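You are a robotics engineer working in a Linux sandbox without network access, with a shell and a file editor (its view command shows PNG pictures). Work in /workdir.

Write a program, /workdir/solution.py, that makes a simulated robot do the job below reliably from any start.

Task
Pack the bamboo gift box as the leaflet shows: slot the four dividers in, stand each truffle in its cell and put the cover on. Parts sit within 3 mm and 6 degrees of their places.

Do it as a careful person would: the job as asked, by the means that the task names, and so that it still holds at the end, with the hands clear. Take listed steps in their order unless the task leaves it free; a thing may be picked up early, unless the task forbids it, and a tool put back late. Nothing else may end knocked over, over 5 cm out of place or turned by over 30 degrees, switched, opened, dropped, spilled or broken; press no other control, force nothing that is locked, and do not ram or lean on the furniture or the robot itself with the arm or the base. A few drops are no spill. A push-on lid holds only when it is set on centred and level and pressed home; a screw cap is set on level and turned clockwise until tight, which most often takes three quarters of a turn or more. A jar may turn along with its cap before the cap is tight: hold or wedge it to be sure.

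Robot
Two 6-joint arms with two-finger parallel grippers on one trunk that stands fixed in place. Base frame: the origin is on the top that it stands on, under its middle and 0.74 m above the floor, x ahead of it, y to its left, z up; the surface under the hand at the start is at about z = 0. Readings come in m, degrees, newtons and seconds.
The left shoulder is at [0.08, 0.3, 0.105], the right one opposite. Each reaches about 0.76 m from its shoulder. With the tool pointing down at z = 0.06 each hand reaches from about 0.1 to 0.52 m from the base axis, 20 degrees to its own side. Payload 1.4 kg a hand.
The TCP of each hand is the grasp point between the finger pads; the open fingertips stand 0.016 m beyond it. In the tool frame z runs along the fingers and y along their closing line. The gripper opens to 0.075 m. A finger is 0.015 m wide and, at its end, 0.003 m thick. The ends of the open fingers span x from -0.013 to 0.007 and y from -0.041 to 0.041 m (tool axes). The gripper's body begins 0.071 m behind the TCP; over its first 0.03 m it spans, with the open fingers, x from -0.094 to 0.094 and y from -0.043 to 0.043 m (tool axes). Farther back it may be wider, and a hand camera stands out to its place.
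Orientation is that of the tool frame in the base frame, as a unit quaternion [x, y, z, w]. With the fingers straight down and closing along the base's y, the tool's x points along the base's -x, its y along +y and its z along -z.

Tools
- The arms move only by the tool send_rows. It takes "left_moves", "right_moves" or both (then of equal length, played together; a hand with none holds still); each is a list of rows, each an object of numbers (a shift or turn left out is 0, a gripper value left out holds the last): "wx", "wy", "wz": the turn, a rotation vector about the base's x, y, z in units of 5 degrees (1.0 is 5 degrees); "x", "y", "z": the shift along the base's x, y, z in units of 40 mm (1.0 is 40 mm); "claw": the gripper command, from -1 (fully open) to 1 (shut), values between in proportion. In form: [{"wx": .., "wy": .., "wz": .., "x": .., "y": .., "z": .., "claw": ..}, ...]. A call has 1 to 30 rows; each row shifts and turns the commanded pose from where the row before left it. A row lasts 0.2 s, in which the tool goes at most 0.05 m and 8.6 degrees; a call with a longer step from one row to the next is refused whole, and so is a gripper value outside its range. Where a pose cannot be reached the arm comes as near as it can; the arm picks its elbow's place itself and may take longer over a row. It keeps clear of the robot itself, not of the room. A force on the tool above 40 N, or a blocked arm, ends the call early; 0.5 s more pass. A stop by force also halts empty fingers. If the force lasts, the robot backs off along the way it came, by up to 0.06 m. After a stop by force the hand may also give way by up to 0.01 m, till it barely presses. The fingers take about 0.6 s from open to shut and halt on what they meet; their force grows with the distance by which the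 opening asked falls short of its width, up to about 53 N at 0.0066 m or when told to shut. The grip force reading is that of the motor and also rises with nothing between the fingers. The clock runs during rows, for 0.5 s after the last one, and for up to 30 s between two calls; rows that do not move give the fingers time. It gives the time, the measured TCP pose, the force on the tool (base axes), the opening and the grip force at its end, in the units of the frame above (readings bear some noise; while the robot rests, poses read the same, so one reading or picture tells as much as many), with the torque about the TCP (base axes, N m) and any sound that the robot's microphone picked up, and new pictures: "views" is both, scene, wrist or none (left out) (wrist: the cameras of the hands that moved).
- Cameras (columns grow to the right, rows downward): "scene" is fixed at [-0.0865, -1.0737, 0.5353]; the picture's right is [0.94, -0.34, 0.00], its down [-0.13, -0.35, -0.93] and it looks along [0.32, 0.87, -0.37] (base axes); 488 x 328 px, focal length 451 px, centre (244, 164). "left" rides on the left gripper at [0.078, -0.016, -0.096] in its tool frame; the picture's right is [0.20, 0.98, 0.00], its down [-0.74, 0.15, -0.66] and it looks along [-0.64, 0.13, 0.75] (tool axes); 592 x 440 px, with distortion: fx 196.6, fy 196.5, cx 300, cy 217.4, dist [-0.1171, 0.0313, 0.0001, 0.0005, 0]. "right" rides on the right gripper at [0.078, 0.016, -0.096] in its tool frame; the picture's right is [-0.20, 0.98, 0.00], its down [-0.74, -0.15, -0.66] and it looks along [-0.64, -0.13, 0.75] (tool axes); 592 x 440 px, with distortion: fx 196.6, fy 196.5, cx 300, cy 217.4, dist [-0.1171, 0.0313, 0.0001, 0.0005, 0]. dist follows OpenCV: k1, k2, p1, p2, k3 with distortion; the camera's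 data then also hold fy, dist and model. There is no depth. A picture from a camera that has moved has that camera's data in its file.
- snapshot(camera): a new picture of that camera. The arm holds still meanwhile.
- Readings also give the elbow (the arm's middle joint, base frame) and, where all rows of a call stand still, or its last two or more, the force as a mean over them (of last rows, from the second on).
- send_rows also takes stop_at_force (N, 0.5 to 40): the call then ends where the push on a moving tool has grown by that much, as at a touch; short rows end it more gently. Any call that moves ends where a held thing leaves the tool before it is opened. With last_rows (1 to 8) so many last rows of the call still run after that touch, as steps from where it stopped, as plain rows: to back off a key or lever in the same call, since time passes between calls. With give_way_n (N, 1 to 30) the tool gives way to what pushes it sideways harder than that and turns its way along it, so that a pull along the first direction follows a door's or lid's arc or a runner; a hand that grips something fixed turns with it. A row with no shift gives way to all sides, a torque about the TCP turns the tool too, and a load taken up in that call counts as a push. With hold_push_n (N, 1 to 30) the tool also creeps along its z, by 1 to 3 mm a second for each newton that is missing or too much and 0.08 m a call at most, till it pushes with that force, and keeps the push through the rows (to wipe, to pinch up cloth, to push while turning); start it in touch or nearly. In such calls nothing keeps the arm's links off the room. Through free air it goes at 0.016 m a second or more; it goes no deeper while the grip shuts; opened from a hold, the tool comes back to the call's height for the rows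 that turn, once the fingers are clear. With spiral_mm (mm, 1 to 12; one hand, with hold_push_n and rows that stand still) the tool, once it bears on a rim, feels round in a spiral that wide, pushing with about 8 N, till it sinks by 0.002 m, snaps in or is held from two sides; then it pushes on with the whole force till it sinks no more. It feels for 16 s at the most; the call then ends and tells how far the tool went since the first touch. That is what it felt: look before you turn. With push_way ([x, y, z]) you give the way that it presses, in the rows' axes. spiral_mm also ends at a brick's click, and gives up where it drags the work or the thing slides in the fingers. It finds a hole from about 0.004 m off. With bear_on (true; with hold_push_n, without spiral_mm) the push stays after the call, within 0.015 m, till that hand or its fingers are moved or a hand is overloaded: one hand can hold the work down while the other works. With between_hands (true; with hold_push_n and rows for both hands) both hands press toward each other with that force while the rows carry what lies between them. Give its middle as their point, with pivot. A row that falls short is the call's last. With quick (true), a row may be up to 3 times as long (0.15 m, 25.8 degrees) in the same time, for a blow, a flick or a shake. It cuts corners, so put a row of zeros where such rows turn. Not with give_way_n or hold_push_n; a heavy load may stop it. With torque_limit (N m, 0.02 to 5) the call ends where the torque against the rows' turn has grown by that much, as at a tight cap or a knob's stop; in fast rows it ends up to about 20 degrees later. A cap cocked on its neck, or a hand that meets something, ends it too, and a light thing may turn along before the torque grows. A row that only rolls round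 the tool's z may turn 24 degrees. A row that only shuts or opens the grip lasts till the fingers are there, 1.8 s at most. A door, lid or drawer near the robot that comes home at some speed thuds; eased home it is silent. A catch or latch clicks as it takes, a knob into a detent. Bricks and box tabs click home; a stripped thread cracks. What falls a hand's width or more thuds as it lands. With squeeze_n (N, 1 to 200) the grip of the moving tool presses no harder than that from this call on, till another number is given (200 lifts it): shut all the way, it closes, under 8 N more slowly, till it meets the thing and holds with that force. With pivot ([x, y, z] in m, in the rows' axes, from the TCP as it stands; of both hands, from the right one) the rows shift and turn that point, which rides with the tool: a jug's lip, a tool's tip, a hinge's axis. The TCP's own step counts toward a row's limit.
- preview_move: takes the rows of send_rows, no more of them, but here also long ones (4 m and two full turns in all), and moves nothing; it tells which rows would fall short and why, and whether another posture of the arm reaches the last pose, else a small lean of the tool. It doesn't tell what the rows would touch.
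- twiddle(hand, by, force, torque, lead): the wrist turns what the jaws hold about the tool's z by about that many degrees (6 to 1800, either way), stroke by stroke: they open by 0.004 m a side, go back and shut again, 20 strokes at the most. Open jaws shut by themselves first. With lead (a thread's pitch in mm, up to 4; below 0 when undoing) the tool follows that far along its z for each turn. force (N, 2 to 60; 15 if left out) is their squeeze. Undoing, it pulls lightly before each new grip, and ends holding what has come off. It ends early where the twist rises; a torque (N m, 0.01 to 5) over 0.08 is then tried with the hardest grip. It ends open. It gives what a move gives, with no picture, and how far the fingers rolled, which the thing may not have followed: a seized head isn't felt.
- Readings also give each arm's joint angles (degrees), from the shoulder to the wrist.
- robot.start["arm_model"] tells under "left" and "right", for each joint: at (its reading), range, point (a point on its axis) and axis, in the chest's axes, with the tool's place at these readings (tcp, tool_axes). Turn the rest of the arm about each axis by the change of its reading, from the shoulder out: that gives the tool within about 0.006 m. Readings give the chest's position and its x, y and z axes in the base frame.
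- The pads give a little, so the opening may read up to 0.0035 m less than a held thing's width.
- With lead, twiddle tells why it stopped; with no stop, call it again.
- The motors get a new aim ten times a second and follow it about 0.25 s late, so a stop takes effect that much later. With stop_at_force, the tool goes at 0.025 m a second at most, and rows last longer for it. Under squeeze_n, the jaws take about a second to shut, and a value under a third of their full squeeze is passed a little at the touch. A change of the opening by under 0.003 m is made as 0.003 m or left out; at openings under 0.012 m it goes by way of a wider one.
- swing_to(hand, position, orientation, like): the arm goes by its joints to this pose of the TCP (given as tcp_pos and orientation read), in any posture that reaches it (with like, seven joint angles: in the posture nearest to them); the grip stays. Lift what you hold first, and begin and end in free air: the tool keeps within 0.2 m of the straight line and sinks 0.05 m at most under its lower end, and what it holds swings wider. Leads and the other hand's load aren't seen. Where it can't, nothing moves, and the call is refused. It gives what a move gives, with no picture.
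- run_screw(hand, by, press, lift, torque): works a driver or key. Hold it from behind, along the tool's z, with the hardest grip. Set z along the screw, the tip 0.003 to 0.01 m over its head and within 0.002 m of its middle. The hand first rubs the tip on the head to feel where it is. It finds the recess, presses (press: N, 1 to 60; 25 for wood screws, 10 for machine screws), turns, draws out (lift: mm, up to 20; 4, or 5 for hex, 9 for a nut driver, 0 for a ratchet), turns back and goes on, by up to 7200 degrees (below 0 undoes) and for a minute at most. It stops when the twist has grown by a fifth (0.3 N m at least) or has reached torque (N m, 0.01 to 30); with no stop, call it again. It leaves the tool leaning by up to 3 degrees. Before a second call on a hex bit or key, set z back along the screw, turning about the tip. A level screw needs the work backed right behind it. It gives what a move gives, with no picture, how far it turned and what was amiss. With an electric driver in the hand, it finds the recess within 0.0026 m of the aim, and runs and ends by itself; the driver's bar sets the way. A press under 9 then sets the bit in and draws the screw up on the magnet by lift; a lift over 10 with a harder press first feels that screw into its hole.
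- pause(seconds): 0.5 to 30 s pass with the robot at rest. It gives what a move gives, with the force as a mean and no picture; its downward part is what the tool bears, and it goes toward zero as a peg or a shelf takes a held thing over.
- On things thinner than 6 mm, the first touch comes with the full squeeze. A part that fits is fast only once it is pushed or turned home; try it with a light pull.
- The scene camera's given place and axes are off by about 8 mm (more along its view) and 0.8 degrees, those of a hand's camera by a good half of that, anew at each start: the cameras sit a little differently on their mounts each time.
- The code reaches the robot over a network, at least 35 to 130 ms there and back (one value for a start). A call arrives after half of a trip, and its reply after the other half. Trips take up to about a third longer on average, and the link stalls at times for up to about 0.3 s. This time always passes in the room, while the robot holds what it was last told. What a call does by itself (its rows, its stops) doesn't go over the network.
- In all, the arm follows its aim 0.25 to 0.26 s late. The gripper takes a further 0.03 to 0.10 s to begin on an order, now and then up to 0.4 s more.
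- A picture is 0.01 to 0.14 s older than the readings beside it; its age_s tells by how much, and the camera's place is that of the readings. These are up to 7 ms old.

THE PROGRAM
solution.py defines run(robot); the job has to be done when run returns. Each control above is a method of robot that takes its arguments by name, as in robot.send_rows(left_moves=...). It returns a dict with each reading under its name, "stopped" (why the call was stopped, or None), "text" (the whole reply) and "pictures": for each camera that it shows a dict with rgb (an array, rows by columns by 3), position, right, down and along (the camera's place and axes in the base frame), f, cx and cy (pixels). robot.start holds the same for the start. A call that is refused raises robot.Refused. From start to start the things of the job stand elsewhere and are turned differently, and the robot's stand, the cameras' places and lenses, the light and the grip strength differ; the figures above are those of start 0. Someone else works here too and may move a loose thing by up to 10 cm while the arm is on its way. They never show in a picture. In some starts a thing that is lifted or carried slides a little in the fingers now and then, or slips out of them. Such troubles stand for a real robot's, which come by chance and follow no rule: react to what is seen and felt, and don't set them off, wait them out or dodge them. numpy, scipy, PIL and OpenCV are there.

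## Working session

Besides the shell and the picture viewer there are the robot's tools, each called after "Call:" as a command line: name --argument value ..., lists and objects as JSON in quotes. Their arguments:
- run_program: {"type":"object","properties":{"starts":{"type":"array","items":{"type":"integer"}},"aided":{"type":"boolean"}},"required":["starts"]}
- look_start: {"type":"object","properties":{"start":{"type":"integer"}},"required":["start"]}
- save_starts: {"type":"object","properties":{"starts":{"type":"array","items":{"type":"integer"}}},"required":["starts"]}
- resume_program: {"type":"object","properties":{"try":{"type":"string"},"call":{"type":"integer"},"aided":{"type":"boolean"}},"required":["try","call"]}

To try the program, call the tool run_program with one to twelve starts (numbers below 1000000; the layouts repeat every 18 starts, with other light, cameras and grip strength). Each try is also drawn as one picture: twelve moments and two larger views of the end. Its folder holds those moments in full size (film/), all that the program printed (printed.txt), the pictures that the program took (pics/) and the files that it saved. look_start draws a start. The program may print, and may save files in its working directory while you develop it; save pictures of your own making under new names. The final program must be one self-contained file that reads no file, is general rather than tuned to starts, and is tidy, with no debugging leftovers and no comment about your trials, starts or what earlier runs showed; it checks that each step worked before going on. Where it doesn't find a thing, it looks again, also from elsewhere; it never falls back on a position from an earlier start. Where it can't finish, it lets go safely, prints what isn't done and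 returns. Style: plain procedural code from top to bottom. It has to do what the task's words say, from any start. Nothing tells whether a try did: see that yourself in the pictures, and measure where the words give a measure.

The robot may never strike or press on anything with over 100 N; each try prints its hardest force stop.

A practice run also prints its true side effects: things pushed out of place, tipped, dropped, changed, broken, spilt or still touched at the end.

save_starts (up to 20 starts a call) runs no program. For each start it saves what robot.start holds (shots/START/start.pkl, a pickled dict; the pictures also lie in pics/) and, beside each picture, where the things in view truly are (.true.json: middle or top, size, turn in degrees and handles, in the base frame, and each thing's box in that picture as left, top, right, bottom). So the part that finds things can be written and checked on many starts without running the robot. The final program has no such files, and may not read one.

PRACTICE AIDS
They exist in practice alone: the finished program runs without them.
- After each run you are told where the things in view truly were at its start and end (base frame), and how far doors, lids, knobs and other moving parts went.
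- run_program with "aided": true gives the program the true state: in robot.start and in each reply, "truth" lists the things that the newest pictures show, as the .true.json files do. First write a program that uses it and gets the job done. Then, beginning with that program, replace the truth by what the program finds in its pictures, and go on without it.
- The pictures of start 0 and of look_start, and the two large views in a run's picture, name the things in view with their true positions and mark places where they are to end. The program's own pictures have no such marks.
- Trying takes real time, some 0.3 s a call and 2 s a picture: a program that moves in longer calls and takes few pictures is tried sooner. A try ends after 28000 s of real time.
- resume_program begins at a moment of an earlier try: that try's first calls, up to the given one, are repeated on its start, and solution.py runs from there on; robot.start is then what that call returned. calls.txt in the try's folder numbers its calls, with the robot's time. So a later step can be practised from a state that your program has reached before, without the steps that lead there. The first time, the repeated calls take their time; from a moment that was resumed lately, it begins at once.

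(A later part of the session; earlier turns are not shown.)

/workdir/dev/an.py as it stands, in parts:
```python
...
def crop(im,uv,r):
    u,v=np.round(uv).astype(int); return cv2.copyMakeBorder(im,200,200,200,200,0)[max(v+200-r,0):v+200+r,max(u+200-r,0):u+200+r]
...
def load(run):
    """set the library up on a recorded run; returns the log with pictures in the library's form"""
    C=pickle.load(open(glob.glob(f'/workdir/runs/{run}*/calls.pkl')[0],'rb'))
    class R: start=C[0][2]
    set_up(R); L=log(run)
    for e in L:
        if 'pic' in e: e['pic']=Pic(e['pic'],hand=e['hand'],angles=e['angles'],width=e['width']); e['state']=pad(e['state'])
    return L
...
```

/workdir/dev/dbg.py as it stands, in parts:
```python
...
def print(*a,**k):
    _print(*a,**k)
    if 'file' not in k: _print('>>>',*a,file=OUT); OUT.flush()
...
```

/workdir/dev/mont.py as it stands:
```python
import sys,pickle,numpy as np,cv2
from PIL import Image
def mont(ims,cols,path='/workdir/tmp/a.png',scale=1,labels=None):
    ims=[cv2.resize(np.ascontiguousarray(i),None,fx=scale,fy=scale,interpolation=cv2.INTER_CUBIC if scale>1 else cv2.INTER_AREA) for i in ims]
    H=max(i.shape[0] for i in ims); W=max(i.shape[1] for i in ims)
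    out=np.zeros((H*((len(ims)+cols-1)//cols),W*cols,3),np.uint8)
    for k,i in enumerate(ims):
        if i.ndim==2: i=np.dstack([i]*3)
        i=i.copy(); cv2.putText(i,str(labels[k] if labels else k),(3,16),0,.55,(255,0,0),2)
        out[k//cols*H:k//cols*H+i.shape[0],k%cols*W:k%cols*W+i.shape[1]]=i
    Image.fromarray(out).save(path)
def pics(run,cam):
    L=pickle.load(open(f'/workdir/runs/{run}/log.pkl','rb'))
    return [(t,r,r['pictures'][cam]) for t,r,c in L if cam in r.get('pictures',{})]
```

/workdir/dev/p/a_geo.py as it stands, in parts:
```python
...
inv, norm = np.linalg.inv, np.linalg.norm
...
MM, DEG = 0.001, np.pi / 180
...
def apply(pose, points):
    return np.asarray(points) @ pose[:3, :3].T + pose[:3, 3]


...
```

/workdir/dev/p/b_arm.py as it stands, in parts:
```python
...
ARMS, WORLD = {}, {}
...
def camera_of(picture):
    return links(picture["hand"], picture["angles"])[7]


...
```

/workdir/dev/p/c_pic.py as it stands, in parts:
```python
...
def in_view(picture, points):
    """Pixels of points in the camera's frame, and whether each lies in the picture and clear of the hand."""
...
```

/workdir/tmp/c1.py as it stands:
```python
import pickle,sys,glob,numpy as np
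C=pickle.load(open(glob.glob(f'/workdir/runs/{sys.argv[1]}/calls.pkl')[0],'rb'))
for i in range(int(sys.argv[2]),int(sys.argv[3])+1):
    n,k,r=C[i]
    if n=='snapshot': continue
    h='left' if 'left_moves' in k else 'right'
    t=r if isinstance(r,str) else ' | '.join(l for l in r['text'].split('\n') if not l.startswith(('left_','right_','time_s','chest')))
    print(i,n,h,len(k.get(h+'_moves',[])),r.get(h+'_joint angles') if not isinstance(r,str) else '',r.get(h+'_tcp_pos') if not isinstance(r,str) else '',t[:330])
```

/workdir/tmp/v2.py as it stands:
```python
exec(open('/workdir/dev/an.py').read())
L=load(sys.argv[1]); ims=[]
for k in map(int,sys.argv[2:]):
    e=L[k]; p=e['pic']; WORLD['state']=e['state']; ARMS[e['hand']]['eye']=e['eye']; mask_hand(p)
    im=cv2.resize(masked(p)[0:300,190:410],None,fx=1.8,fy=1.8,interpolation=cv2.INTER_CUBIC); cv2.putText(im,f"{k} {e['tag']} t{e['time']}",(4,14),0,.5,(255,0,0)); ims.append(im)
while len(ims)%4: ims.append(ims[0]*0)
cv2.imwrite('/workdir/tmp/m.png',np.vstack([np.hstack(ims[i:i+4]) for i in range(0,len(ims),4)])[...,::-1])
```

Call:
run_program --starts '[0,1,2,5]' --aided true

```text
start 0: the program ran to its end; ended at 837 s after 695 calls; force stops 0; side effects: none; picture: runs/039_start0/film.png
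truly, at the start (base frame, m): bamboo gift box middle [0.339, 0.043, 0.013], turned -87.0 degrees; notched divider middle [0.166, 0.251, 0.021], turned -73.0 degrees; notched divider middle [0.2, 0.262, 0.021], turned -73.0 degrees; notched divider middle [0.234, 0.273, 0.021], turned -73.0 degrees; notched divider middle [0.269, 0.283, 0.021], turned -73.0 degrees; dark chocolate truffle middle [0.204, -0.243, 0.017], turned -31.0 degrees; dark chocolate truffle middle [0.464, -0.185, 0.014], turned 113.0 degrees; dark chocolate truffle middle [0.234, -0.354, 0.014], turned -91.0 degrees; dark chocolate truffle middle [0.335, -0.145, 0.02], turned 39.0 degrees; white chocolate truffle middle [0.479, 0.048, 0.014], turned 141.0 degrees; white chocolate truffle middle [0.128, 0.104, 0.014], turned 115.0 degrees; white chocolate truffle middle [0.465, -0.251, 0.014], turned -39.0 degrees; white chocolate truffle middle [0.491, -0.315, 0.014], turned 110.0 degrees; pink chocolate truffle middle [0.075, -0.068, 0.014], turned -19.0 degrees; clear box cover middle [0.594, 0.335, 0.03], turned 100.0 degrees; slate board middle [0.315, -0.168, 0.003], turned -95.0 degrees
truly, at the end (base frame, m): bamboo gift box middle [0.339, 0.044, 0.013], turned -87.0 degrees; notched divider middle [0.34, 0.019, 0.017], turned 3.0 degrees; notched divider middle [0.338, 0.068, 0.017], turned 3.0 degrees; notched divider middle [0.315, 0.043, 0.017], turned -87.0 degrees; notched divider middle [0.364, 0.045, 0.017], turned -87.0 degrees; dark chocolate truffle middle [0.392, -0.003, 0.022], turned -157.0 degrees; dark chocolate truffle middle [0.288, 0.089, 0.022], turned -169.0 degrees; dark chocolate truffle middle [0.293, -0.008, 0.022], turned -72.0 degrees; dark chocolate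 truffle middle [0.385, 0.095, 0.022], turned 102.0 degrees; white chocolate truffle middle [0.386, 0.046, 0.022], turned 172.0 degrees; white chocolate truffle middle [0.336, 0.093, 0.022], turned -167.0 degrees; white chocolate truffle middle [0.291, 0.041, 0.022], turned 21.0 degrees; white chocolate truffle middle [0.341, -0.003, 0.022], turned -68.0 degrees; pink chocolate truffle middle [0.34, 0.045, 0.022], turned -61.0 degrees; clear box cover middle [0.34, 0.044, 0.038], turned 92.0 degrees; divider stand middle [0.223, 0.269, 0.01], turned -74.0 degrees
The box is packed.
done 4 9 home calls 696 pics 194 cpu 142

start 1: the program ran to its end; ended at 884 s after 711 calls; force stops 0; side effects: none; picture: runs/039_start1/film.png
truly, at the start (base frame, m): bamboo gift box middle [0.219, -0.056, 0.013], turned -92.0 degrees; notched divider middle [0.155, 0.186, 0.021], turned -95.0 degrees; notched divider middle [0.191, 0.183, 0.021], turned -95.0 degrees; notched divider middle [0.227, 0.179, 0.021], turned -95.0 degrees; notched divider middle [0.262, 0.176, 0.021], turned -95.0 degrees; dark chocolate truffle middle [0.171, -0.232, 0.014], turned -12.0 degrees; dark chocolate truffle middle [0.376, -0.084, 0.014], turned 92.0 degrees; dark chocolate truffle middle [0.462, -0.107, 0.014], turned 56.0 degrees; white chocolate truffle middle [0.399, 0.003, 0.014], turned -58.0 degrees; white chocolate truffle middle [0.397, -0.223, 0.02], turned -114.0 degrees; white chocolate truffle middle [0.432, -0.416, 0.014], turned -113.0 degrees; white chocolate truffle middle [0.491, -0.244, 0.014], turned 83.0 degrees; pink chocolate truffle middle [0.362, -0.301, 0.02], turned -130.0 degrees; clear box cover middle [0.496, 0.253, 0.03],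 turned 103.0 degrees; slate board middle [0.333, -0.27, 0.003], turned -90.0 degrees; divider stand middle [0.209, 0.181, 0.01], turned -95.0 degrees
truly, at the end (base frame, m): bamboo gift box middle [0.218, -0.055, 0.013], turned -92.0 degrees; notched divider middle [0.217, -0.079, 0.017], turned -2.0 degrees; notched divider middle [0.219, -0.03, 0.017], turned -2.0 degrees; notched divider middle [0.194, -0.054, 0.017], turned -92.0 degrees; notched divider middle [0.243, -0.055, 0.017], turned -92.0 degrees; dark chocolate truffle middle [0.168, -0.102, 0.022], turned -65.0 degrees; dark chocolate truffle middle [0.266, -0.105, 0.022], turned -60.0 degrees; dark chocolate truffle middle [0.268, -0.007, 0.022], turned 149.0 degrees; dark chocolate truffle middle [0.171, -0.004, 0.022], turned -142.0 degrees; white chocolate truffle middle [0.22, -0.004, 0.022], turned -1.0 degrees; white chocolate truffle middle [0.267, -0.058, 0.022], turned -42.0 degrees; white chocolate truffle middle [0.216, -0.104, 0.022], turned 29.0 degrees; white chocolate truffle middle [0.169, -0.055, 0.022], turned -104.0 degrees; pink chocolate truffle middle [0.219, -0.056, 0.022], turned -43.0 degrees; clear box cover middle [0.219, -0.054, 0.038], turned 88.0 degrees; slate board middle [0.333, -0.27, 0.003], turned -90.0 degrees
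The box is packed.
done 4 9 home calls 712 pics 191 cpu 141

start 2: the program ran to its end; ended at 910 s after 809 calls; force stops 0; side effects: none; picture: runs/039_start2/film.png
truly, at the start (base frame, m): bamboo gift box middle [0.253, 0.01, 0.013], turned -162.0 degrees; notched divider middle [0.239, 0.218, 0.021], turned -89.0 degrees; notched divider middle [0.275, 0.219, 0.021], turned -89.0 degrees; notched divider middle [0.311, 0.22, 0.021], turned -89.0 degrees; notched divider middle [0.347, 0.221, 0.021], turned -89.0 degrees; dark chocolate truffle middle [0.142, -0.233, 0.014], turned -42.0 degrees; dark chocolate truffle middle [0.334, -0.264, 0.02], turned 66.0 degrees; dark chocolate truffle middle [0.262, -0.326, 0.017], turned 124.0 degrees; dark chocolate truffle middle [0.142, -0.293, 0.014], turned 25.0 degrees; white chocolate truffle middle [0.415, -0.195, 0.02], turned 169.0 degrees; white chocolate truffle middle [0.488, -0.22, 0.014], turned 118.0 degrees; white chocolate truffle middle [0.203, -0.269, 0.014], turned 88.0 degrees; white chocolate truffle middle [0.445, 0.07, 0.014], turned 163.0 degrees; pink chocolate truffle middle [0.44, 0.021, 0.014], turned 107.0 degrees; clear box cover middle [0.567, 0.283, 0.03], turned 81.0 degrees; slate board middle [0.333, -0.22, 0.003], turned -90.0 degrees
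truly, at the end (base frame, m): bamboo gift box middle [0.253, 0.01, 0.013], turned -162.0 degrees; notched divider middle [0.261, -0.013, 0.017], turned 18.0 degrees; notched divider middle [0.246, 0.034, 0.017], turned 18.0 degrees; notched divider middle [0.23, 0.003, 0.017], turned -72.0 degrees; notched divider middle [0.277, 0.019, 0.017], turned -72.0 degrees; dark chocolate truffle middle [0.283, 0.072, 0.022], turned -24.0 degrees; dark chocolate truffle middle [0.316, -0.021, 0.022], turned 85.0 degrees; dark chocolate truffle middle [0.222, -0.052, 0.022], turned 61.0 degrees; dark chocolate truffle middle [0.194, 0.041, 0.022], turned 73.0 degrees; white chocolate truffle middle [0.239, 0.056, 0.022], turned 173.0 degrees; white chocolate truffle middle [0.268, -0.036, 0.022], turned -24.0 degrees; white chocolate truffle middle [0.206, -0.006, 0.022], turned 106.0 degrees; white chocolate truffle middle [0.299, 0.027, 0.022], turned 33.0 degrees; pink chocolate truffle middle [0.254, 0.01, 0.022], turned -39.0 degrees; clear box cover middle [0.254, 0.01, 0.038], turned 18.0 degrees; divider stand middle [0.298, 0.219, 0.01], turned -89.0 degrees
The box is packed.
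done 4 9 home calls 810 pics 209 cpu 153

start 5: the program ran to its end; ended at 810 s after 669 calls; force stops 0; side effects: none; picture: runs/039_start5/film.png
truly, at the start (base frame, m): 
truly, at the end (base frame, m): bamboo gift box middle [0.225, 0.07, 0.013], turned -74.0 degrees; notched divider middle [0.231, 0.047, 0.017], turned -164.0 degrees; notched divider middle [0.218, 0.094, 0.017], turned -164.0 degrees; notched divider middle [0.248, 0.077, 0.017], turned 105.0 degrees; notched divider middle [0.201, 0.064, 0.017], turned 106.0 degrees; dark chocolate truffle middle [0.166, 0.103, 0.022], turned -118.0 degrees; dark chocolate truffle middle [0.192, 0.008, 0.022], turned 89.0 degrees; dark chocolate truffle middle [0.285, 0.036, 0.022], turned 136.0 degrees; dark chocolate truffle middle [0.26, 0.129, 0.022], turned 174.0 degrees; white chocolate truffle middle [0.213, 0.117, 0.022], turned 100.0 degrees; white chocolate truffle middle [0.271, 0.083, 0.022], turned 123.0 degrees; white chocolate truffle middle [0.237, 0.022, 0.022], turned -58.0 degrees; white chocolate truffle middle [0.178, 0.057, 0.022], turned 4.0 degrees; pink chocolate truffle middle [0.224, 0.071, 0.022], turned -12.0 degrees; clear box cover middle [0.225, 0.069, 0.038], turned -74.0 degrees; divider stand middle [0.313, 0.299, 0.01], turned -91.0 degrees
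The box is packed.
done 4 9 home calls 670 pics 178 cpu 133
```

```bash
cd /workdir; cat > dev/score.py <<'EOF'
import sys,pickle,glob,re,numpy as np
for d in sorted(sum((glob.glob(f'/workdir/runs/{a}*') for a in sys.argv[1:]),[])):
    if not glob.glob(d+'/calls.pkl'): continue
    C=pickle.load(open(d+'/calls.pkl','rb')); T=open(d+'/trace.txt').read(); offs={}
    for n,k,r in C:
        t=None if isinstance(r,str) else r.get('truth')
        b=[x for x in t or [] if 'gift' in x['name']]
        if not b: continue
        a=np.radians((b[0]['yaw']+45)%90-45); R=np.array([[np.cos(a),np.sin(a)],[-np.sin(a),np.cos(a)]])
        for x in t:
            if 'truffle' in x['name']:
                p=R@(np.array(x['centre'][:2])-b[0]['centre'][:2])*1e3; c=np.round(p/49)
                if abs(c).max()<2: offs[tuple(c)]=np.linalg.norm(p-49*c)
    g=[float(m) for m in re.findall(r'grip \w+ \d+ -> 2\d\.\d force ([\d.]+)',T) if float(m)<15]
    w=[float(m) for m in re.findall(r' w2[3-9]\.\d/([\d.]+)',T) if 0.3<float(m)<15]
    F=[np.linalg.norm(eval(m)) for m in re.findall(r' F(\[.*?\])',T)]
    print(d.split('/')[-1],'worst',np.sort(list(offs.values()))[::-1][:3].round(1),'n',len(offs),'releases',T.count('release'),'asides',len(re.findall(r'set_aside',T))//3,'gripmax',max(g+[0]),'hold',min(w+[9]),max(w+[0]),'Fmax %.0f'%max(F),'OOR',T.count('OOR'),'None',len(re.findall(r'(see_again|inspect|see_in_cell) \w+ pic\d+ None',T)),'lowsup',len(re.findall(r'sup 0\.[0-4]',T)),'x5',T.count(' x5 '))
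EOF
python dev/score.py 038 039; ls shots/0 shots/0/pics
```

```text
038_start3 worst [2.2 1.9 1.2] n 9 releases 10 asides 1 gripmax 2.9 hold 1.0 3.0 Fmax 10 OOR 3 None 4 lowsup 1 x5 15
038_start4 worst [2.  1.5 1.4] n 9 releases 11 asides 0 gripmax 3.5 hold 0.9 3.5 Fmax 10 OOR 0 None 0 lowsup 8 x5 1
039_start0 worst [2.  2.  1.6] n 9 releases 10 asides 0 gripmax 2.5 hold 1.0 3.2 Fmax 10 OOR 3 None 0 lowsup 2 x5 2
039_start1 worst [2.1 1.7 1.4] n 9 releases 12 asides 0 gripmax 3.1 hold 1.3 3.0 Fmax 11 OOR 0 None 1 lowsup 1 x5 1
039_start2 worst [2.8 2.  1.5] n 9 releases 11 asides 1 gripmax 2.9 hold 0.6 3.2 Fmax 10 OOR 1 None 0 lowsup 3 x5 3
039_start5 worst [2.1 1.8 1.7] n 9 releases 11 asides 0 gripmax 2.7 hold 0.5 3.1 Fmax 10 OOR 0 None 0 lowsup 1 x5 2
shots/0:
pics
start.pkl

shots/0/pics:
000_left.json
000_left.png
000_left.true.json
000_right.json
000_right.png
000_right.true.json
000_scene.json
000_scene.png
000_scene.true.json
```

```bash
cd /workdir; cat > tmp/lf.py <<'EOF'
exec(open('/workdir/dev/an.py').read())
ims=[]
for s in range(18):
    S=pickle.load(open(f'shots/{s}/start.pkl','rb'))
    im=S['pictures']['scene']['rgb']
    ims.append(im)
    p=S['pictures']['scene']; P=np.array([0.56,0.05,0.15])-p['position']; u,v=[p['f']*(P@p[a])/(P@p['along'])+p[c] for a,c in(('right','cx'),('down','cy'))]
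    ims[-1]=cv2.resize(crop(im,(u,v),70),None,fx=1.6,fy=1.6,interpolation=cv2.INTER_CUBIC)
cv2.imwrite('tmp/m.png',np.vstack([np.hstack(ims[i:i+6]) for i in range(0,18,6)])[...,::-1])
ims=[]
for run in ('038_start3','038_start4','039_start0','039_start1','039_start2','039_start5'):
    L=load(run); best=None; lf=L[-1]['world']['leaflet']
    y,z=np.meshgrid(np.arange(220,-220,-1)*MM,np.arange(310,0,-1)*MM); pts=apply(lf,np.stack([0*y,y,z],-1))
    for e in L[15::2]:
        WORLD['state']=e['state']; ARMS[e['hand']]['eye']=e['eye']; p=e['pic']
        px,good=in_view(p,apply(inv(camera_of(p)),pts[::10,::10])); sc=good[:,28:].mean()+good.mean()
        if best is None or sc>best[0]: best=(sc,e)
        p.pop('mask',None)
    e=best[1]; WORLD['state']=e['state']; p=e['pic']; px,good=in_view(p,apply(inv(camera_of(p)),pts))
    ims.append(cv2.remap(p['rgb'],px.astype(np.float32),None,cv2.INTER_CUBIC))
cv2.imwrite('tmp/m2.png',np.vstack([np.hstack(ims[i:i+3]) for i in range(0,6,3)])[...,::-1])
EOF
python tmp/lf.py
```

```text
(no output)
```

View /workdir/tmp/m2.png

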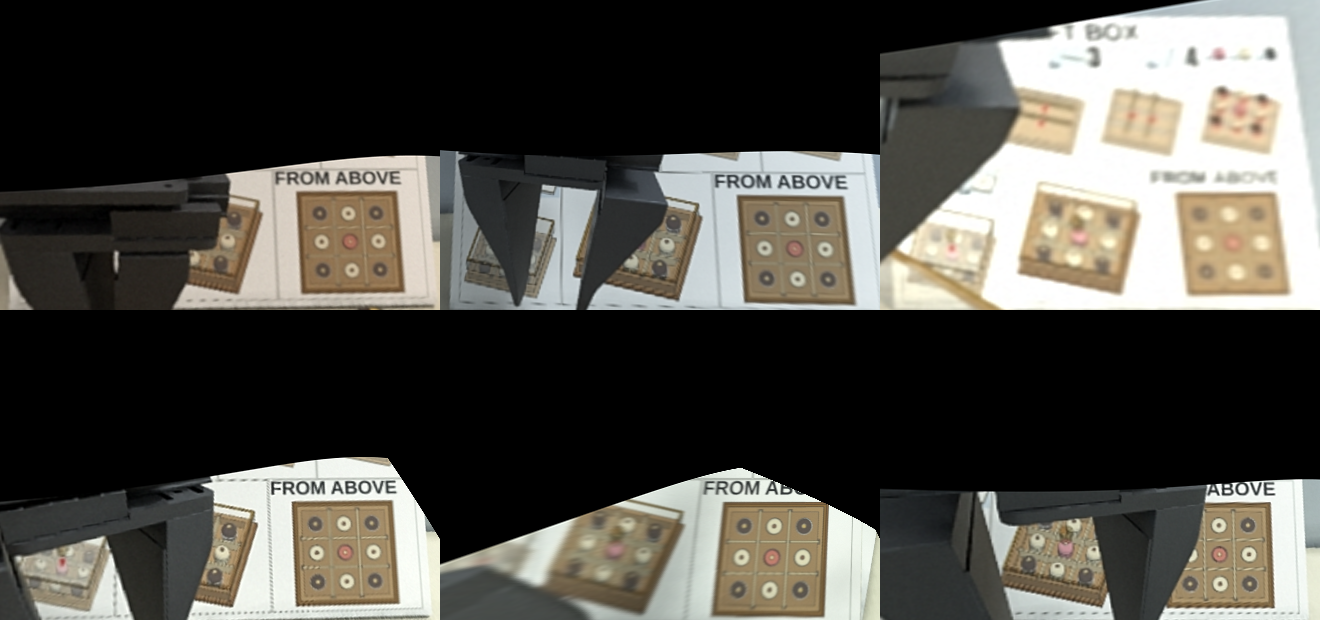

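```bash
cd /workdir; grep -E 'in_cell \(-1, 1\)|release.*\(-1, 1\)' runs/039_start2/trace.txt | cut -c1-150; grep -H OOR runs/039*/trace.txt | cut -c6-190; grep -HE ' w2[3-9]\.[0-9]/0\.[4-9]' runs/039*/trace.txt | cut -c6-190; grep -E 'sup 0\.[0-4]' runs/03[89]*/trace.txt | cut -c6-100; python - <<'EOF'
import re,glob,numpy as np
E=[];E2=[]
for f in sorted(glob.glob('/workdir/runs/03[89]*/trace.txt')):
    T=open(f).read(); rows=re.findall(r'in_cell \((.*?)\) pic(\d+) off \S+ \[(.*?)\] true \[(.*?)\]',T)
    pics=[r[1] for r in rows]
    for c,p,a,b in rows:
        d=(np.array(a.split(),float)-np.array(b.split(),float))[:2]
        (E if pics.count(p)==1 else E2).append(d)
for e in (E,E2): e=np.array(e); print(len(e),e.mean(0),e.std(0),np.sort(np.linalg.norm(e,axis=1))[-5:])
EOF
```

```text
   release right (-1, 1) tool-goal [ 0.6 -0.5 -0.3] allowed 1.4 xaxis [-1.   0.   0.2] true [ 1.5 -1.   0. ] tilt 0
   in_cell (-1, 1) pic98 off 1.3 [ 0.6 -1.1  0. ] true [ 1.5 -1.   0. ] tilt 0
   in_cell (-1, 1) pic192 off 2.2 [ 0.8 -2.   0. ] true [ 1.5 -1.   0. ] tilt 0
   in_cell (-1, 1) pic193 off 1.6 [ 1.2 -1.1  0. ] true [ 1.5 -1.   0. ] tilt 0
039_start0/trace.txt:t425.5 c329 pick_truffle right x1 to [ 198.2 -249.5   31.7] miss [-0.1 -1.   7.9 -0.  -0.  -0. ] F[-0.4, 1.3, 1.7] w41.1/0.0  OOR
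039_start0/trace.txt:t426.8 c331 pick_truffle right x1 to [ 198.  -251.6   34.5] miss [ 2.   0.   5.   0.  -0.   0.1] F[-1.3, 1.6, 1.9] w41.1/0.0  OOR
039_start0/trace.txt:t428.1 c333 pick_truffle right x1 to [ 197.9 -251.6   34.5] miss [ 2.   0.1  5.  -0.  -0.   0.1] F[-0.9, 1.0, 2.1] w41.1/0.0  OOR
039_start2/trace.txt:t358.9 c273 swing left x1 to [116.2 -90.   90. ] miss [ -46.8  -58.4   32.2    8.1    8.4 -110.6] F[-4.0, 6.5, -1.7] w24.6/2.3  OOR
039_start2/trace.txt:t425.2 c319 close_in left x1 to [223.7 -47.2  39.7] miss [ 0.1  0.5  0.4 -0.   0.1 -0.1] F[-2.4, 4.5, -2.0] w24.9/0.8  
039_start2/trace.txt:t573.8 c507 swing right x1 to [280.5  74.5  90. ] miss [ 4.7  1.6 -2.1  0.7  0.2 -0.1] F[-4.6, -7.1, -2.4] w25.2/0.6  
039_start2/trace.txt:t576.4 c510 close_in right x2 to [279.8  74.5  61.9] miss [ 0.5  1.1 -1.2  0.2 -0.2  0.1] F[5.5, 6.9, 0.6] w25.2/0.6  
039_start2/trace.txt:t614.9 c545 pick_truffle right x1 to [ 494.4 -214.    62.6] miss [-0.5 -0.6 -1.9  0.5  0.2 -0.1] F[0.4, 0.5, -2.7] w25.7/0.8  
039_start5/trace.txt:t352.9 c264 close_in right x1 to [246.3  24.8  37.2] miss [ 1.   0.1  0.9  0.1  0.2 -0.1] F[-0.1, 0.2, 1.4] w24.9/0.8  
039_start5/trace.txt:t355.0 c266 set_in_cell right x1 to [246.2  24.8  31.2] miss [ 0.2  1.  -0.1  0.2  0.  -0.1] F[1.0, 1.3, 3.5] w24.9/0.5  
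039_start5/trace.txt:t722.5 c599 rise left x1 to [375.7 150.7  90. ] miss [-0.4  0.4 -0.3 -0.1 -0.1  0.1] F[-1.5, 0.5, -2.0] w25.5/0.9  
038_start3/trace.txt:   track n26 pic194 sup 0.45 innov [-0.1 -0.6  1.  -0.1 -0.2 -0.1]
038_start4/trace.txt:   track n26 pic183 sup 0.45 innov [-1.   1.2 -0.2  0.   0.1 -0. ]
038_start4/trace.txt:   track n26 pic184 sup 0.46 innov [ 0.9  0.7  0.  -0.  -0.1  0.1]
038_start4/trace.txt:   track n26 pic185 sup 0.48 innov [ 0.2  0.1 -0.2  0.  -0.   0. ]
038_start4/trace.txt:   track n26 pic186 sup 0.48 innov [ 0.1 -0.1 -0.1 -0.  -0.  -0. ]
038_start4/trace.txt:   track n26 pic187 sup 0.43 innov [ 0.4  0.3 -0.2  0.1 -0.   0.1]
038_start4/trace.txt:   track n26 pic188 sup 0.42 innov [-0.2 -0.1  0.   0.  -0.  -0. ]
038_start4/trace.txt:   track n26 pic189 sup 0.38 innov [-0.2  0.   0.   0.  -0.  -0. ]
038_start4/trace.txt:   track n26 pic190 sup 0.45 innov [ 0.8  0.2  0.1 -0.  -0.1  0. ]
039_start0/trace.txt:   track n26 pic191 sup 0.47 innov [ 0.5  0.7  0.1 -0.1 -0.   0.2]
039_start0/trace.txt:   track n26 pic192 sup 0.43 innov [ 0.1  0.1  0.2 -0.1 -0.   0. ]
039_start1/trace.txt:   track n26 pic190 sup 0.44 innov [-0.9 -0.9  0.  -0.   0.1 -0.2]
039_start2/trace.txt:   track n26 pic206 sup 0.49 innov [-1.1 -0.1  0.2 -0.1  0.3 -0.1]
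039_start2/trace.txt:   track n26 pic207 sup 0.46 innov [ 0.6  0.4  0.  -0.   0.3  0. ]
039_start2/trace.txt:   track n26 pic208 sup 0.47 innov [-0.5 -0.3 -0.  -0.   0.1  0.2]
039_start5/trace.txt:   track n26 pic177 sup 0.48 innov [0.3 0.5 0.4 0.1 0.  0.2]
65 [-0.02923077 -0.22461538] [0.52819666 0.58678545] [1.42126704 1.62788206 1.62788206 1.80277564 2.18403297]
108 [-0.20462963 -1.00092593] [1.43832363 6.50108959] [ 2.0808652   6.55515065 16.94992625 46.80267086 48.20259329]
```

```bash
cd /workdir; grep -E 'in_cell \(.*off ([3-9]|[0-9][0-9]|inf)' runs/03[89]*/trace.txt | cut -c6-150; grep -vE 'track n' runs/039_start2/trace.txt | grep -B8 -A10 "c273 " | cut -c1-170; python tmp/c1.py 039_start2 266 275; grep -vE 'track n' runs/039_start0/trace.txt | grep -B8 -A12 "c329 " | cut -c1-170;python tmp/c1.py 039_start0 329 330
```

```text
038_start4/trace.txt:   in_cell (0, 1) pic176 off inf [-15.   -8.7  -1. ] true [-1.1  1.   0. ] tilt 0
038_start4/trace.txt:   in_cell (1, 0) pic176 off inf [ 2.2  0.8 -1. ] true [ 1.  -0.9  0. ] tilt 0
039_start1/trace.txt:   in_cell (0, -1) pic70 off 3.9 [ 2.2 -3.1 -0. ] true [ 1.8 -3.   0. ] tilt 0
039_start2/trace.txt:   in_cell (-1, -1) pic64 off inf [-2.8 -1.8 -1. ] true [-1.9 -0.7 -1. ] tilt 84
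039_start2/trace.txt:   in_cell (1, -1) pic192 off inf [ 0. -1. -1.] true [1.3 0.  0. ] tilt 0
039_start5/trace.txt:   in_cell (-1, 1) pic97 off 4.8 [ 0.5 -4.8 -0. ] true [ 0.6 -3.9 -0. ] tilt 0
039_start5/trace.txt:   in_cell (0, 0) pic129 off 6.3 [ 0.6  6.3 -0. ] true [0.7 6.  0. ] tilt 0
039_start5/trace.txt:   in_cell (0, -1) pic157 off inf [ 0.7  5.7 -1. ] true [-1.7 -0.4  0. ] tilt 0
t348.8 c264 grip left 30 -> 30.0 force 0.1
t349.6 c265 grip left 27 -> 26.0 force 0.0
t350.8 c266 grip left 29 -> 29.0 force 0.1
t351.6 c267 grip left 26 -> 25.2 force 1.1
t352.8 c268 grip left 28 -> 28.2 force 0.0
t353.6 c269 grip left 26 -> 24.6 force 2.2
t354.9 c270 pick_truffle left x1 to [232.5 -50.   60. ] miss [-0.3  0.9 -2.8 -0.4  0.2  0.1] F[0.3, -0.9, -2.2] w24.6/2.4  
t356.2 c272 rise left x1 to [231.6 -49.3  90. ] miss [-0.1 -1.6 -0.3  0.1  0.  -0.1] F[-0.6, 0.8, -1.8] w24.6/2.7  
t358.9 c273 swing left x1 to [116.2 -90.   90. ] miss [ -46.8  -58.4   32.2    8.1    8.4 -110.6] F[-4.0, 6.5, -1.7] w24.6/2.3  OOR
t364.4 c275 set_aside left x2 to [116.2 -90.   60.1] miss [-1.5  0.1  1.9 -0.4  0.3  0.1] F[-2.1, 5.0, -0.9] w24.6/2.7  
t366.6 c277 set_aside left x1 to [116.2 -90.   32.1] miss [-1.6  0.8  1.7 -0.5  0.2 -0.2] F[-1.4, 1.9, 1.4] w24.6/3.0  
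t367.6 c278 grip left 41 -> 40.6 force 0.0
t369.1 c279 set_aside left x1 to [134.3 -90.3  63.7] miss [-3.2  0.7  1.8 -0.4 -0.4 -0.1] F[-4.0, 6.1, -0.2] w40.6/0.0  
t370.3 c280 rise left x1 to [132.6 -91.   90. ] miss [ 1.8  0.9 -0.4  0.5  0.1  0.1] F[-0.3, 0.1, -2.5] w40.6/0.0  
t376.4 c281 swing left x1 to [220.7 491.5 120. ] miss [-1.5 -1.9  0.5 -0.4 -0.3 -0.2] F[3.2, 2.9, 1.6] w40.6/0.0  
t381.6 c282 swing right x1 to [114.6 -70.5 100. ] miss [-0.1 -1.8  2.1  0.6  0.4  1.1] F[-1.3, -2.9, -1.7] w30.6/0.0  
   inspect dark pic70 [127.8 -87.9  14. ] d[17.8  2.1  0. ] tilt 0 s2.08
t388.9 c284 swing right x1 to [ 220.7 -491.5  120. ] miss [-0.5  2.7  0.9 -0.1 -0.3 -1.1] F[-2.6, 2.6, -1.9] w30.6/0.0  
t394.9 c287 swing left x1 to [127.8 -86.4  97.5] miss [ 1.5  3.8  0.  -0.5 -0.3 -0.1] F[0.8, -2.9, 1.6] w40.6/0.0  
266 send_rows left 1 [62.3, 30.9, 0.0, 84.8, 69.2, 69.1, -107.1] [0.2258, -0.0586, 0.0347] left joints allow a turn about the tool's z of: [10.0, -230.0]
267 send_rows left 1 [62.3, 31.0, 0.0, 84.7, 69.2, 69.1, -107.1] [0.2255, -0.0588, 0.0345] left joints allow a turn about the tool's z of: [10.0, -230.0]
268 send_rows left 1 [62.3, 31.0, 0.0, 84.7, 69.2, 69.1, -107.1] [0.2256, -0.0587, 0.0342] left joints allow a turn about the tool's z of: [10.0, -230.0]
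269 send_rows left 1 [62.2, 31.0, 0.0, 84.6, 69.2, 69.1, -107.1] [0.2267, -0.0587, 0.0346] left joints allow a turn about the tool's z of: [10.0, -230.0]
270 send_rows left 4 [62.2, 30.3, 0.0, 79.9, 75.1, 69.1, -107.2] [0.2259, -0.0576, 0.0599] left joints allow a turn about the tool's z of: [10.0, -230.0]
271 preview_move left 7 None None every row is in reach
272 send_rows left 3 [62.2, 30.0, 0.0, 73.0, 82.2, 69.1, -107.3] [0.2265, -0.0587, 0.0924] left joints allow a turn about the tool's z of: [10.0, -50.0]
273 send_rows left 29 [65.2, 40.6, 0.0, 58.0, 87.5, 65.5, -52.8] [0.1907, -0.0709, 0.0926] left hand out of reach, approached as far as the arm can: row 10 (row 10: joint 4 at its end (1 is at the shoulder); short by 0.004 m and 6.0 degrees) | left joints allow a turn about the tool's z of: [60.0, -10.0]
274 send_rows left 20 [65.6, 42.5, 0.0, 73.1, 78.7, 59.2, 57.0] [0.1074, -0.0881, 0.0619] left joints allow a turn about the tool's z of: [180.0, -60.0]
275 send_rows left 2 [65.5, 42.6, 0.0, 71.4, 80.3, 59.2, 56.0] [0.1088, -0.0887, 0.0683] left joints allow a turn about the tool's z of: [180.0, -60.0]
t412.8 c318 swing right x1 to [ 221.9 -236.7  100. ] miss [ 2.6 -1.4 -0.5 -0.1  0.9 -0.3] F[1.5, 0.1, 1.2] w30.9/0.1  
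   inspect dark pic86 [ 204.1 -248.    17.1] d[ 0.8 -4.   3.1] tilt 21 s2.00
t419.5 c323 swing right x1 to [ 182.9 -255.3   97.5] miss [ 0.5 -1.  -0.2 -0.1  0.5 -0.2] F[2.1, 0.2, 2.3] w30.9/0.0  
t420.5 c324 grip right 41 -> 41.1 force 0.1
t421.6 c325 pick_truffle right x1 to [ 192.2 -252.7   75.9] miss [-0.1 -1.9  0.   0.4 -0.1  0.3] F[-2.1, 2.1, 1.4] w41.1/0.2  
   see_again dark pic87 [ 201.1 -246.6   17.2] d[-3.   1.3  0.2] tilt 21 s1.90
t423.3 c327 pick_truffle right x1 to [ 189.2 -251.4   64. ] miss [ 0.8 -0.1 -0.6 -0.1  0.2 -0.2] F[0.7, -1.0, 1.1] w41.1/0.1  
   see_again dark pic88 [ 200.9 -247.4   18.6] d[-0.2 -0.7  1.3] tilt 21 s1.91
t425.5 c329 pick_truffle right x1 to [ 198.2 -249.5   31.7] miss [-0.1 -1.   7.9 -0.  -0.  -0. ] F[-0.4, 1.3, 1.7] w41.1/0.0  OOR
   see_again dark pic89 [ 200.6 -249.5   21.3] d[-0.3 -2.1  2.7] tilt 21 s1.90
t426.8 c331 pick_truffle right x1 to [ 198.  -251.6   34.5] miss [ 2.   0.   5.   0.  -0.   0.1] F[-1.3, 1.6, 1.9] w41.1/0.0  OOR
   see_again dark pic90 [ 200.6 -249.5   21.4] d[-0.1 -0.   0. ] tilt 21 s1.90
t428.1 c333 pick_truffle right x1 to [ 197.9 -251.6   34.5] miss [ 2.   0.1  5.  -0.  -0.   0.1] F[-0.9, 1.0, 2.1] w41.1/0.0  OOR
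   see_again dark pic91 [ 200.5 -249.5   21.4] d[-0. -0.  0.] tilt 21 s1.91
t429.5 c335 grip right 29 -> 29.2 force 0.1
t430.3 c336 grip right 26 -> 25.5 force 1.7
t431.8 c337 pick_truffle right x1 to [ 185.9 -253.1   72.2] miss [ 0.2  1.8 -2.3 -0.4  0.6  0.3] F[1.3, -2.1, -3.1] w25.2/1.7  
t432.8 c338 rise right x1 to [ 187.7 -251.6   90. ] miss [ 0.1 -0.2  1.3  0.1 -0.  -0. ] F[-2.5, 0.1, -2.8] w25.2/1.5  
t438.0 c339 swing right x1 to [390.5  -7.8  90. ] miss [ 2.5  0.5 -1.5  0.1 -0.1  0.4] F[-7.1, -5.2, -2.1] w25.2/1.6  
t440.4 c342 close_in right x2 to [389.6  -6.9  68.6] miss [ 0.6 -1.1 -0.5  0.1  0.2  0.2] F[5.6, 4.6, 0.2] w25.2/1.5  
t442.7 c344 close_in right x1 to [389.6  -6.8  42.6] miss [ 1.   0.6 -0.2  0.   0.1 -0.2] F[2.7, 2.2, -0.7] w25.2/1.5  
329 send_rows right 6 [45.8, -44.1, 0.0, 156.2, 55.3, 95.2, -88.2] [0.1969, -0.2439, 0.0278] right hand out of reach, approached as far as the arm can: row 5 (row 5: the arm would meet the robot's body; short by 0.006 m and 0.0 degrees) | right joints allow a turn about the tool's z of: [60.0, 0.0]
```

```bash
cd /workdir; grep -vE 'track n' runs/039_start2/trace.txt | grep -B7 -A5 "c507 " | cut -c1-170; grep -vE 'track n' runs/039_start2/trace.txt | grep -B4 -A5 "c545 " | cut -c1-170;  grep -vE 'track n' runs/039_start5/trace.txt | grep -B8 -A2 "c264 " | cut -c1-170
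```

```text
   see_again dark pic119 [ 145.4 -233.6   14. ] d[-0.1 -0.5  0. ] tilt 0 s2.00
t566.0 c501 pick_truffle right x2 to [ 142.1 -233.6   27.2] miss [-0.5  0.1 -1.  -0.2 -0.2  0.2] F[-1.7, -0.9, -0.4] w41.0/0.1  
   see_again dark pic120 [ 145.9 -233.2   14.1] d[0.5 0.3 0.1] tilt 0 s1.18
t567.4 c503 grip right 29 -> 29.0 force 0.0
t568.1 c504 grip right 26 -> 25.2 force 1.6
t569.6 c505 pick_truffle right x1 to [ 137.4 -233.4   61. ] miss [-1.   0.3  0.3  0.1  0.3 -0. ] F[1.6, -0.8, -2.0] w25.2/1.5  
t570.8 c506 rise right x1 to [ 136.3 -233.8   90. ] miss [ 0.1 -1.2  1.   0.  -0.2  0.3] F[-0.3, -0.5, -2.0] w25.2/1.9  
t573.8 c507 swing right x1 to [280.5  74.5  90. ] miss [ 4.7  1.6 -2.1  0.7  0.2 -0.1] F[-4.6, -7.1, -2.4] w25.2/0.6  
t576.4 c510 close_in right x2 to [279.8  74.5  61.9] miss [ 0.5  1.1 -1.2  0.2 -0.2  0.1] F[5.5, 6.9, 0.6] w25.2/0.6  
t577.9 c512 close_in right x1 to [279.1  75.4  61.9] miss [ 1.1 -0.   0.5  0.2  0.1  0. ] F[-0.9, -3.8, -2.2] w25.2/1.0  
t579.4 c514 close_in right x1 to [278.9  75.5  61.9] miss [ 1.  -0.8  0.7  0.1  0.2 -0. ] F[0.5, -1.5, -2.4] w25.2/1.4  
t581.7 c516 close_in right x1 to [278.7  75.8  35.9] miss [-0.1  0.2  1.5  0.1  0.2 -0. ] F[-1.8, -4.2, -0.6] w25.2/1.7  
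t583.6 c518 set_in_cell right x1 to [278.9  76.1  29.9] miss [ 0.6  0.4  2.1 -0.   0.2 -0.1] F[0.9, 0.0, 1.7] w25.2/1.1  
t609.6 c541 grip right 29 -> 29.1 force 0.0
t610.8 c542 grip right 26 -> 25.5 force 1.5
t612.1 c543 grip right 28 -> 28.5 force 0.0
t613.3 c544 grip right 26 -> 25.7 force 1.6
t614.9 c545 pick_truffle right x1 to [ 494.4 -214.    62.6] miss [-0.5 -0.6 -1.9  0.5  0.2 -0.1] F[0.4, 0.5, -2.7] w25.7/0.8  
t616.0 c546 rise right x1 to [ 494.1 -214.7   90. ] miss [-0.5  1.  -2.3 -0.2 -0.  -0.2] F[0.6, 1.0, -2.9] w25.7/1.1  
t620.2 c547 swing right x1 to [267.3 -32.1  90. ] miss [ 0.6 -0.   1.   0.4  0.3  0.2] F[4.1, 4.9, 0.7] w25.7/1.3  
t621.9 c549 close_in right x1 to [267.1 -31.8  64.5] miss [ 0.3 -0.1  2.2  0.2  0.3  0.1] F[0.1, -0.2, 1.2] w25.7/1.4  
t623.3 c551 close_in right x1 to [267.2 -31.8  64.5] miss [ 0.  -1.5  1.5  0.2  0.3  0.1] F[0.0, 0.4, 1.7] w25.7/1.6  
t624.8 c553 close_in right x1 to [267.  -31.8  64.5] miss [ 0.4 -0.6  0.6  0.2  0.1 -0. ] F[-0.1, -0.4, 1.5] w25.7/2.1  
   see_again white pic63 [ 167.3 -239.8   14. ] d[ 0.1 -0.3  0. ] tilt 0 s1.51
t339.8 c253 grip right 29 -> 28.6 force 0.0
t341.0 c254 grip right 26 -> 24.9 force 1.6
t342.6 c255 pick_truffle right x1 to [ 165.8 -239.7   61.9] miss [-1.1  1.  -1.6  0.   0.1 -0.1] F[-0.2, -0.7, -2.9] w24.9/1.4  
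t343.8 c256 rise right x1 to [ 164.5 -240.4   90. ] miss [-0.5  0.1 -1.1  0.   0.1  0.1] F[0.1, 0.1, -1.9] w24.9/1.2  
t346.4 c257 swing right x1 to [247.5  24.3  90. ] miss [-0.1 -0.   0.1  0.2 -0.1  0.1] F[-3.5, -4.9, -2.0] w24.9/1.7  
t349.1 c260 close_in right x2 to [247.2  24.3  63.2] miss [ 0.3  0.2 -0.1 -0.  -0.1 -0.1] F[-2.1, -3.7, 0.2] w24.9/1.4  
t350.6 c262 close_in right x1 to [246.9  24.6  63.2] miss [ 0.3  0.4  0.3  0.1 -0.1  0. ] F[1.5, 0.8, 0.4] w24.9/1.7  
t352.9 c264 close_in right x1 to [246.3  24.8  37.2] miss [ 1.   0.1  0.9  0.1  0.2 -0.1] F[-0.1, 0.2, 1.4] w24.9/0.8  
t355.0 c266 set_in_cell right x1 to [246.2  24.8  31.2] miss [ 0.2  1.  -0.1  0.2  0.  -0.1] F[1.0, 1.3, 3.5] w24.9/0.5  
   release right (0, -1) tool-goal [-0.1 -1.   0. ] allowed 1.2 xaxis [-1.  0. -0.] true [-1.7 -0.4 -0. ] tilt 0
```

```bash
cd /workdir; grep -vE 'track n|swing|rise ' runs/039_start2/trace.txt | grep -B22 "in_cell (-1, -1) pic64" | cut -c1-160; grep -vE 'track n|swing|rise ' runs/039_start5/trace.txt | grep -B7 -E "in_cell \(.*\) pic(97|129)" | cut -c1-160;  grep -vE 'track n|swing|rise ' runs/039_start1/trace.txt | grep -B7 -E "in_cell \(.*\) pic70" | cut -c1-160; python tmp/v2.py 039_start2 56 57 58 59 60 62 63 64
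```

```text
t272.5 c206 slot_in left x1 to [233.6   8.   54.3] miss [-1.1 -0.8 -0.8 -0.2 -0.5  0.2] F[0.5, -1.4, -1.1] w15.0/0.1  
   inspect dark pic55 [ 271.9 -329.9   14. ] d[ 0.5 -3.1 -3. ] tilt 0 s1.94
t290.2 c216 grip right 41 -> 41.0 force 0.0
t291.3 c217 pick_truffle right x1 to [ 271.9 -328.4   74.5] miss [-2.2  1.8  0.5 -0.  -0.1  0.1] F[0.4, 0.2, 2.3] w41.0/0.0  
   see_again dark pic56 [ 270.1 -333.    14. ] d[-1.7 -3.2  0. ] tilt 0 s1.13
t292.8 c219 pick_truffle right x1 to [ 270.1 -331.5   62.5] miss [ 0.   0.4 -0.5 -0.4 -0.1  0. ] F[-0.2, 1.6, 1.7] w41.0/0.1  
   see_again dark pic57 [ 270.4 -326.    14.2] d[0.2 7.  0.2] tilt 0 s1.04
t294.8 c221 pick_truffle right x1 to [ 270.1 -331.5   27.5] miss [-0.3  1.  -0.2 -0.1 -0.1 -0.2] F[0.0, -0.7, 2.0] w41.0/0.1  
   see_again dark pic58 [ 270.9 -323.7   19. ] d[0.8 9.3 5. ] tilt 0 s1.03
t296.1 c223 grip right 29 -> 29.0 force 0.1
t296.8 c224 grip right 26 -> 25.2 force 1.3
t298.0 c225 grip right 28 -> 28.2 force 0.1
t298.8 c226 grip right 26 -> 24.8 force 2.9
t300.3 c227 pick_truffle right x1 to [ 268.9 -332.8   62.1] miss [-1.   0.4  0.  -0.1 -0.1  0.2] F[-0.8, 0.4, -3.1] w24.8/2.8  
t308.8 c232 close_in right x2 to [226.7 -49.9  64.3] miss [-1.2 -0.  -0.5 -0.1 -0.  -0.1] F[-1.6, -2.5, -1.2] w24.8/3.2  
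t313.0 c236 close_in right x3 to [226.3 -49.6  38.3] miss [ 0.5 -0.3 -0.5  0.   0.4  0.1] F[1.5, 1.1, 0.3] w24.6/3.0  
t314.4 c238 close_in right x1 to [226.1 -49.8  38.3] miss [ 0.6  0.6 -0.1 -0.1  0.1 -0.2] F[-1.2, -1.0, -0.4] w24.6/2.3  
t316.4 c240 set_in_cell right x1 to [226.4 -50.2  32.3] miss [ 1.2 -0.8  1.1  0.1  0.2  0.1] F[0.0, 0.0, 1.0] w24.6/2.6  
   release right (-1, -1) tool-goal [0.7 0.4 1.3] allowed 1.2 xaxis [-1.  0.  0.] true [-4.7  0.2  4. ] tilt 53
t317.7 c242 grip right 31 -> 30.6 force 0.1
t319.2 c243 check_cell right x1 to [226.3 -50.   60.5] miss [-2.7  0.9 -1.2 -0.6 -0.9  0.2] F[0.0, 0.1, -1.5] w30.6/0.0  
   see_in_cell dark pic64 [224.6 -52.3  21. ] d[-2.1 -2.6 -1. ] tilt 81 s1.44
   in_cell (-1, -1) pic64 off inf [-2.8 -1.8 -1. ] true [-1.9 -0.7 -1. ] tilt 84
t468.9 c372 close_in right x2 to [173.8 101.4  37. ] miss [-0.1 -0.6  0.  -0.1 -0.2  0.1] F[2.1, 4.4, 0.5] w24.8/2.0  
t470.7 c374 set_in_cell right x1 to [173.4 101.3  31. ] miss [ 0.  -0.2  1.5 -0.1 -0.2  0.1] F[0.2, 0.9, 4.5] w24.8/2.5  
t471.9 c375 set_in_cell right x1 to [173.4 101.3  30. ] miss [-0.4 -0.2  1.9 -0.1 -0.2  0.1] F[0.1, 1.3, 5.0] w24.8/2.1  
   release right (-1, 1) tool-goal [-0.1 -0.3  1.9] allowed 1.2 xaxis [-0.  -1.  -0.1] true [ 0.6 -3.9  0. ] tilt 0
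t473.1 c377 grip right 31 -> 30.7 force 0.1
t474.7 c378 check_cell right x1 to [174.4 102.4  57.6] miss [-0.2  0.7 -2.4 -0.2  0.1 -0. ] F[-0.1, -1.5, -2.5] w30.7/0.0  
   see_in_cell dark pic97 [174.2 102.1  22. ] d[ 1.8 -4.4 -0. ] tilt 0 s1.95
   in_cell (-1, 1) pic97 off 4.8 [ 0.5 -4.8 -0. ] true [ 0.6 -3.9 -0. ] tilt 0
--
t616.5 c499 close_in left x2 to [232.9  80.3  38.2] miss [ 1.1  0.  -0.3  0.   0.3 -0.1] F[-0.2, 1.4, 0.3] w25.1/2.0  
t618.0 c501 close_in left x1 to [232.7  80.3  38.2] miss [-0.1 -0.3  0.2 -0.1 -0.1  0. ] F[-1.7, 2.2, -0.7] w25.2/2.1  
t620.1 c503 set_in_cell left x1 to [232.6  80.2  32.2] miss [ 0.  -0.6  0.7 -0.2  0.   0.1] F[-0.9, 0.6, 5.0] w25.2/2.5  
   release left (0, 0) tool-goal [ 0.2 -0.3  1.4] allowed 1.2 xaxis [ 0.   1.  -0.3] true [ 0.7  6.  -0. ] tilt 0
t622.4 c505 grip left 31 -> 31.2 force 0.1
t624.0 c506 check_cell left x1 to [233.2  80.3  61.5] miss [-0.7 -0.2 -0.6  0.1  0.  -0. ] F[-0.2, -0.5, -2.8] w31.2/0.1  
   see_in_cell pink pic129 [234.   79.5  22. ] d[-1.2  6.2 -0. ] tilt 0 s1.71
   in_cell (0, 0) pic129 off 6.3 [ 0.6  6.3 -0. ] true [0.7 6.  0. ] tilt 0
t346.4 c265 close_in right x1 to [ 214.4 -107.7   37.7] miss [-0.8  0.   0.2  0.1 -0.1 -0.2] F[-0.2, 2.4, -1.4] w24.8/2.9  
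t347.8 c267 close_in right x1 to [ 214.7 -108.1   37.7] miss [ 0.8  0.4  0.8 -0.2  0.   0.1] F[-1.4, -2.5, -0.4] w24.8/2.4  
t349.8 c269 set_in_cell right x1 to [ 215.1 -108.2   31.7] miss [ 0.4  0.9  0.6 -0.3  0.3 -0.1] F[-0.3, 1.1, 2.1] w24.8/2.5  
   release right (0, -1) tool-goal [0.7 0.3 0.9] allowed 1.2 xaxis [-0. -1. -0.] true [ -40.8 -129.5   -8. ] tilt 0
t351.0 c271 grip right 31 -> 30.9 force 0.0
t352.6 c272 check_cell right x1 to [ 216.7 -108.2   60.6] miss [-1.1 -1.3 -0.7  0.1 -0.2  0.2] F[0.5, 0.2, -2.4] w30.9/0.1  
   see_in_cell white pic70 [ 216.7 -108.8   22. ] d[ 2.1 -3.3 -0. ] tilt 0 s2.06
   in_cell (0, -1) pic70 off 3.9 [ 2.2 -3.1 -0. ] true [ 1.8 -3.   0. ] tilt 0
```

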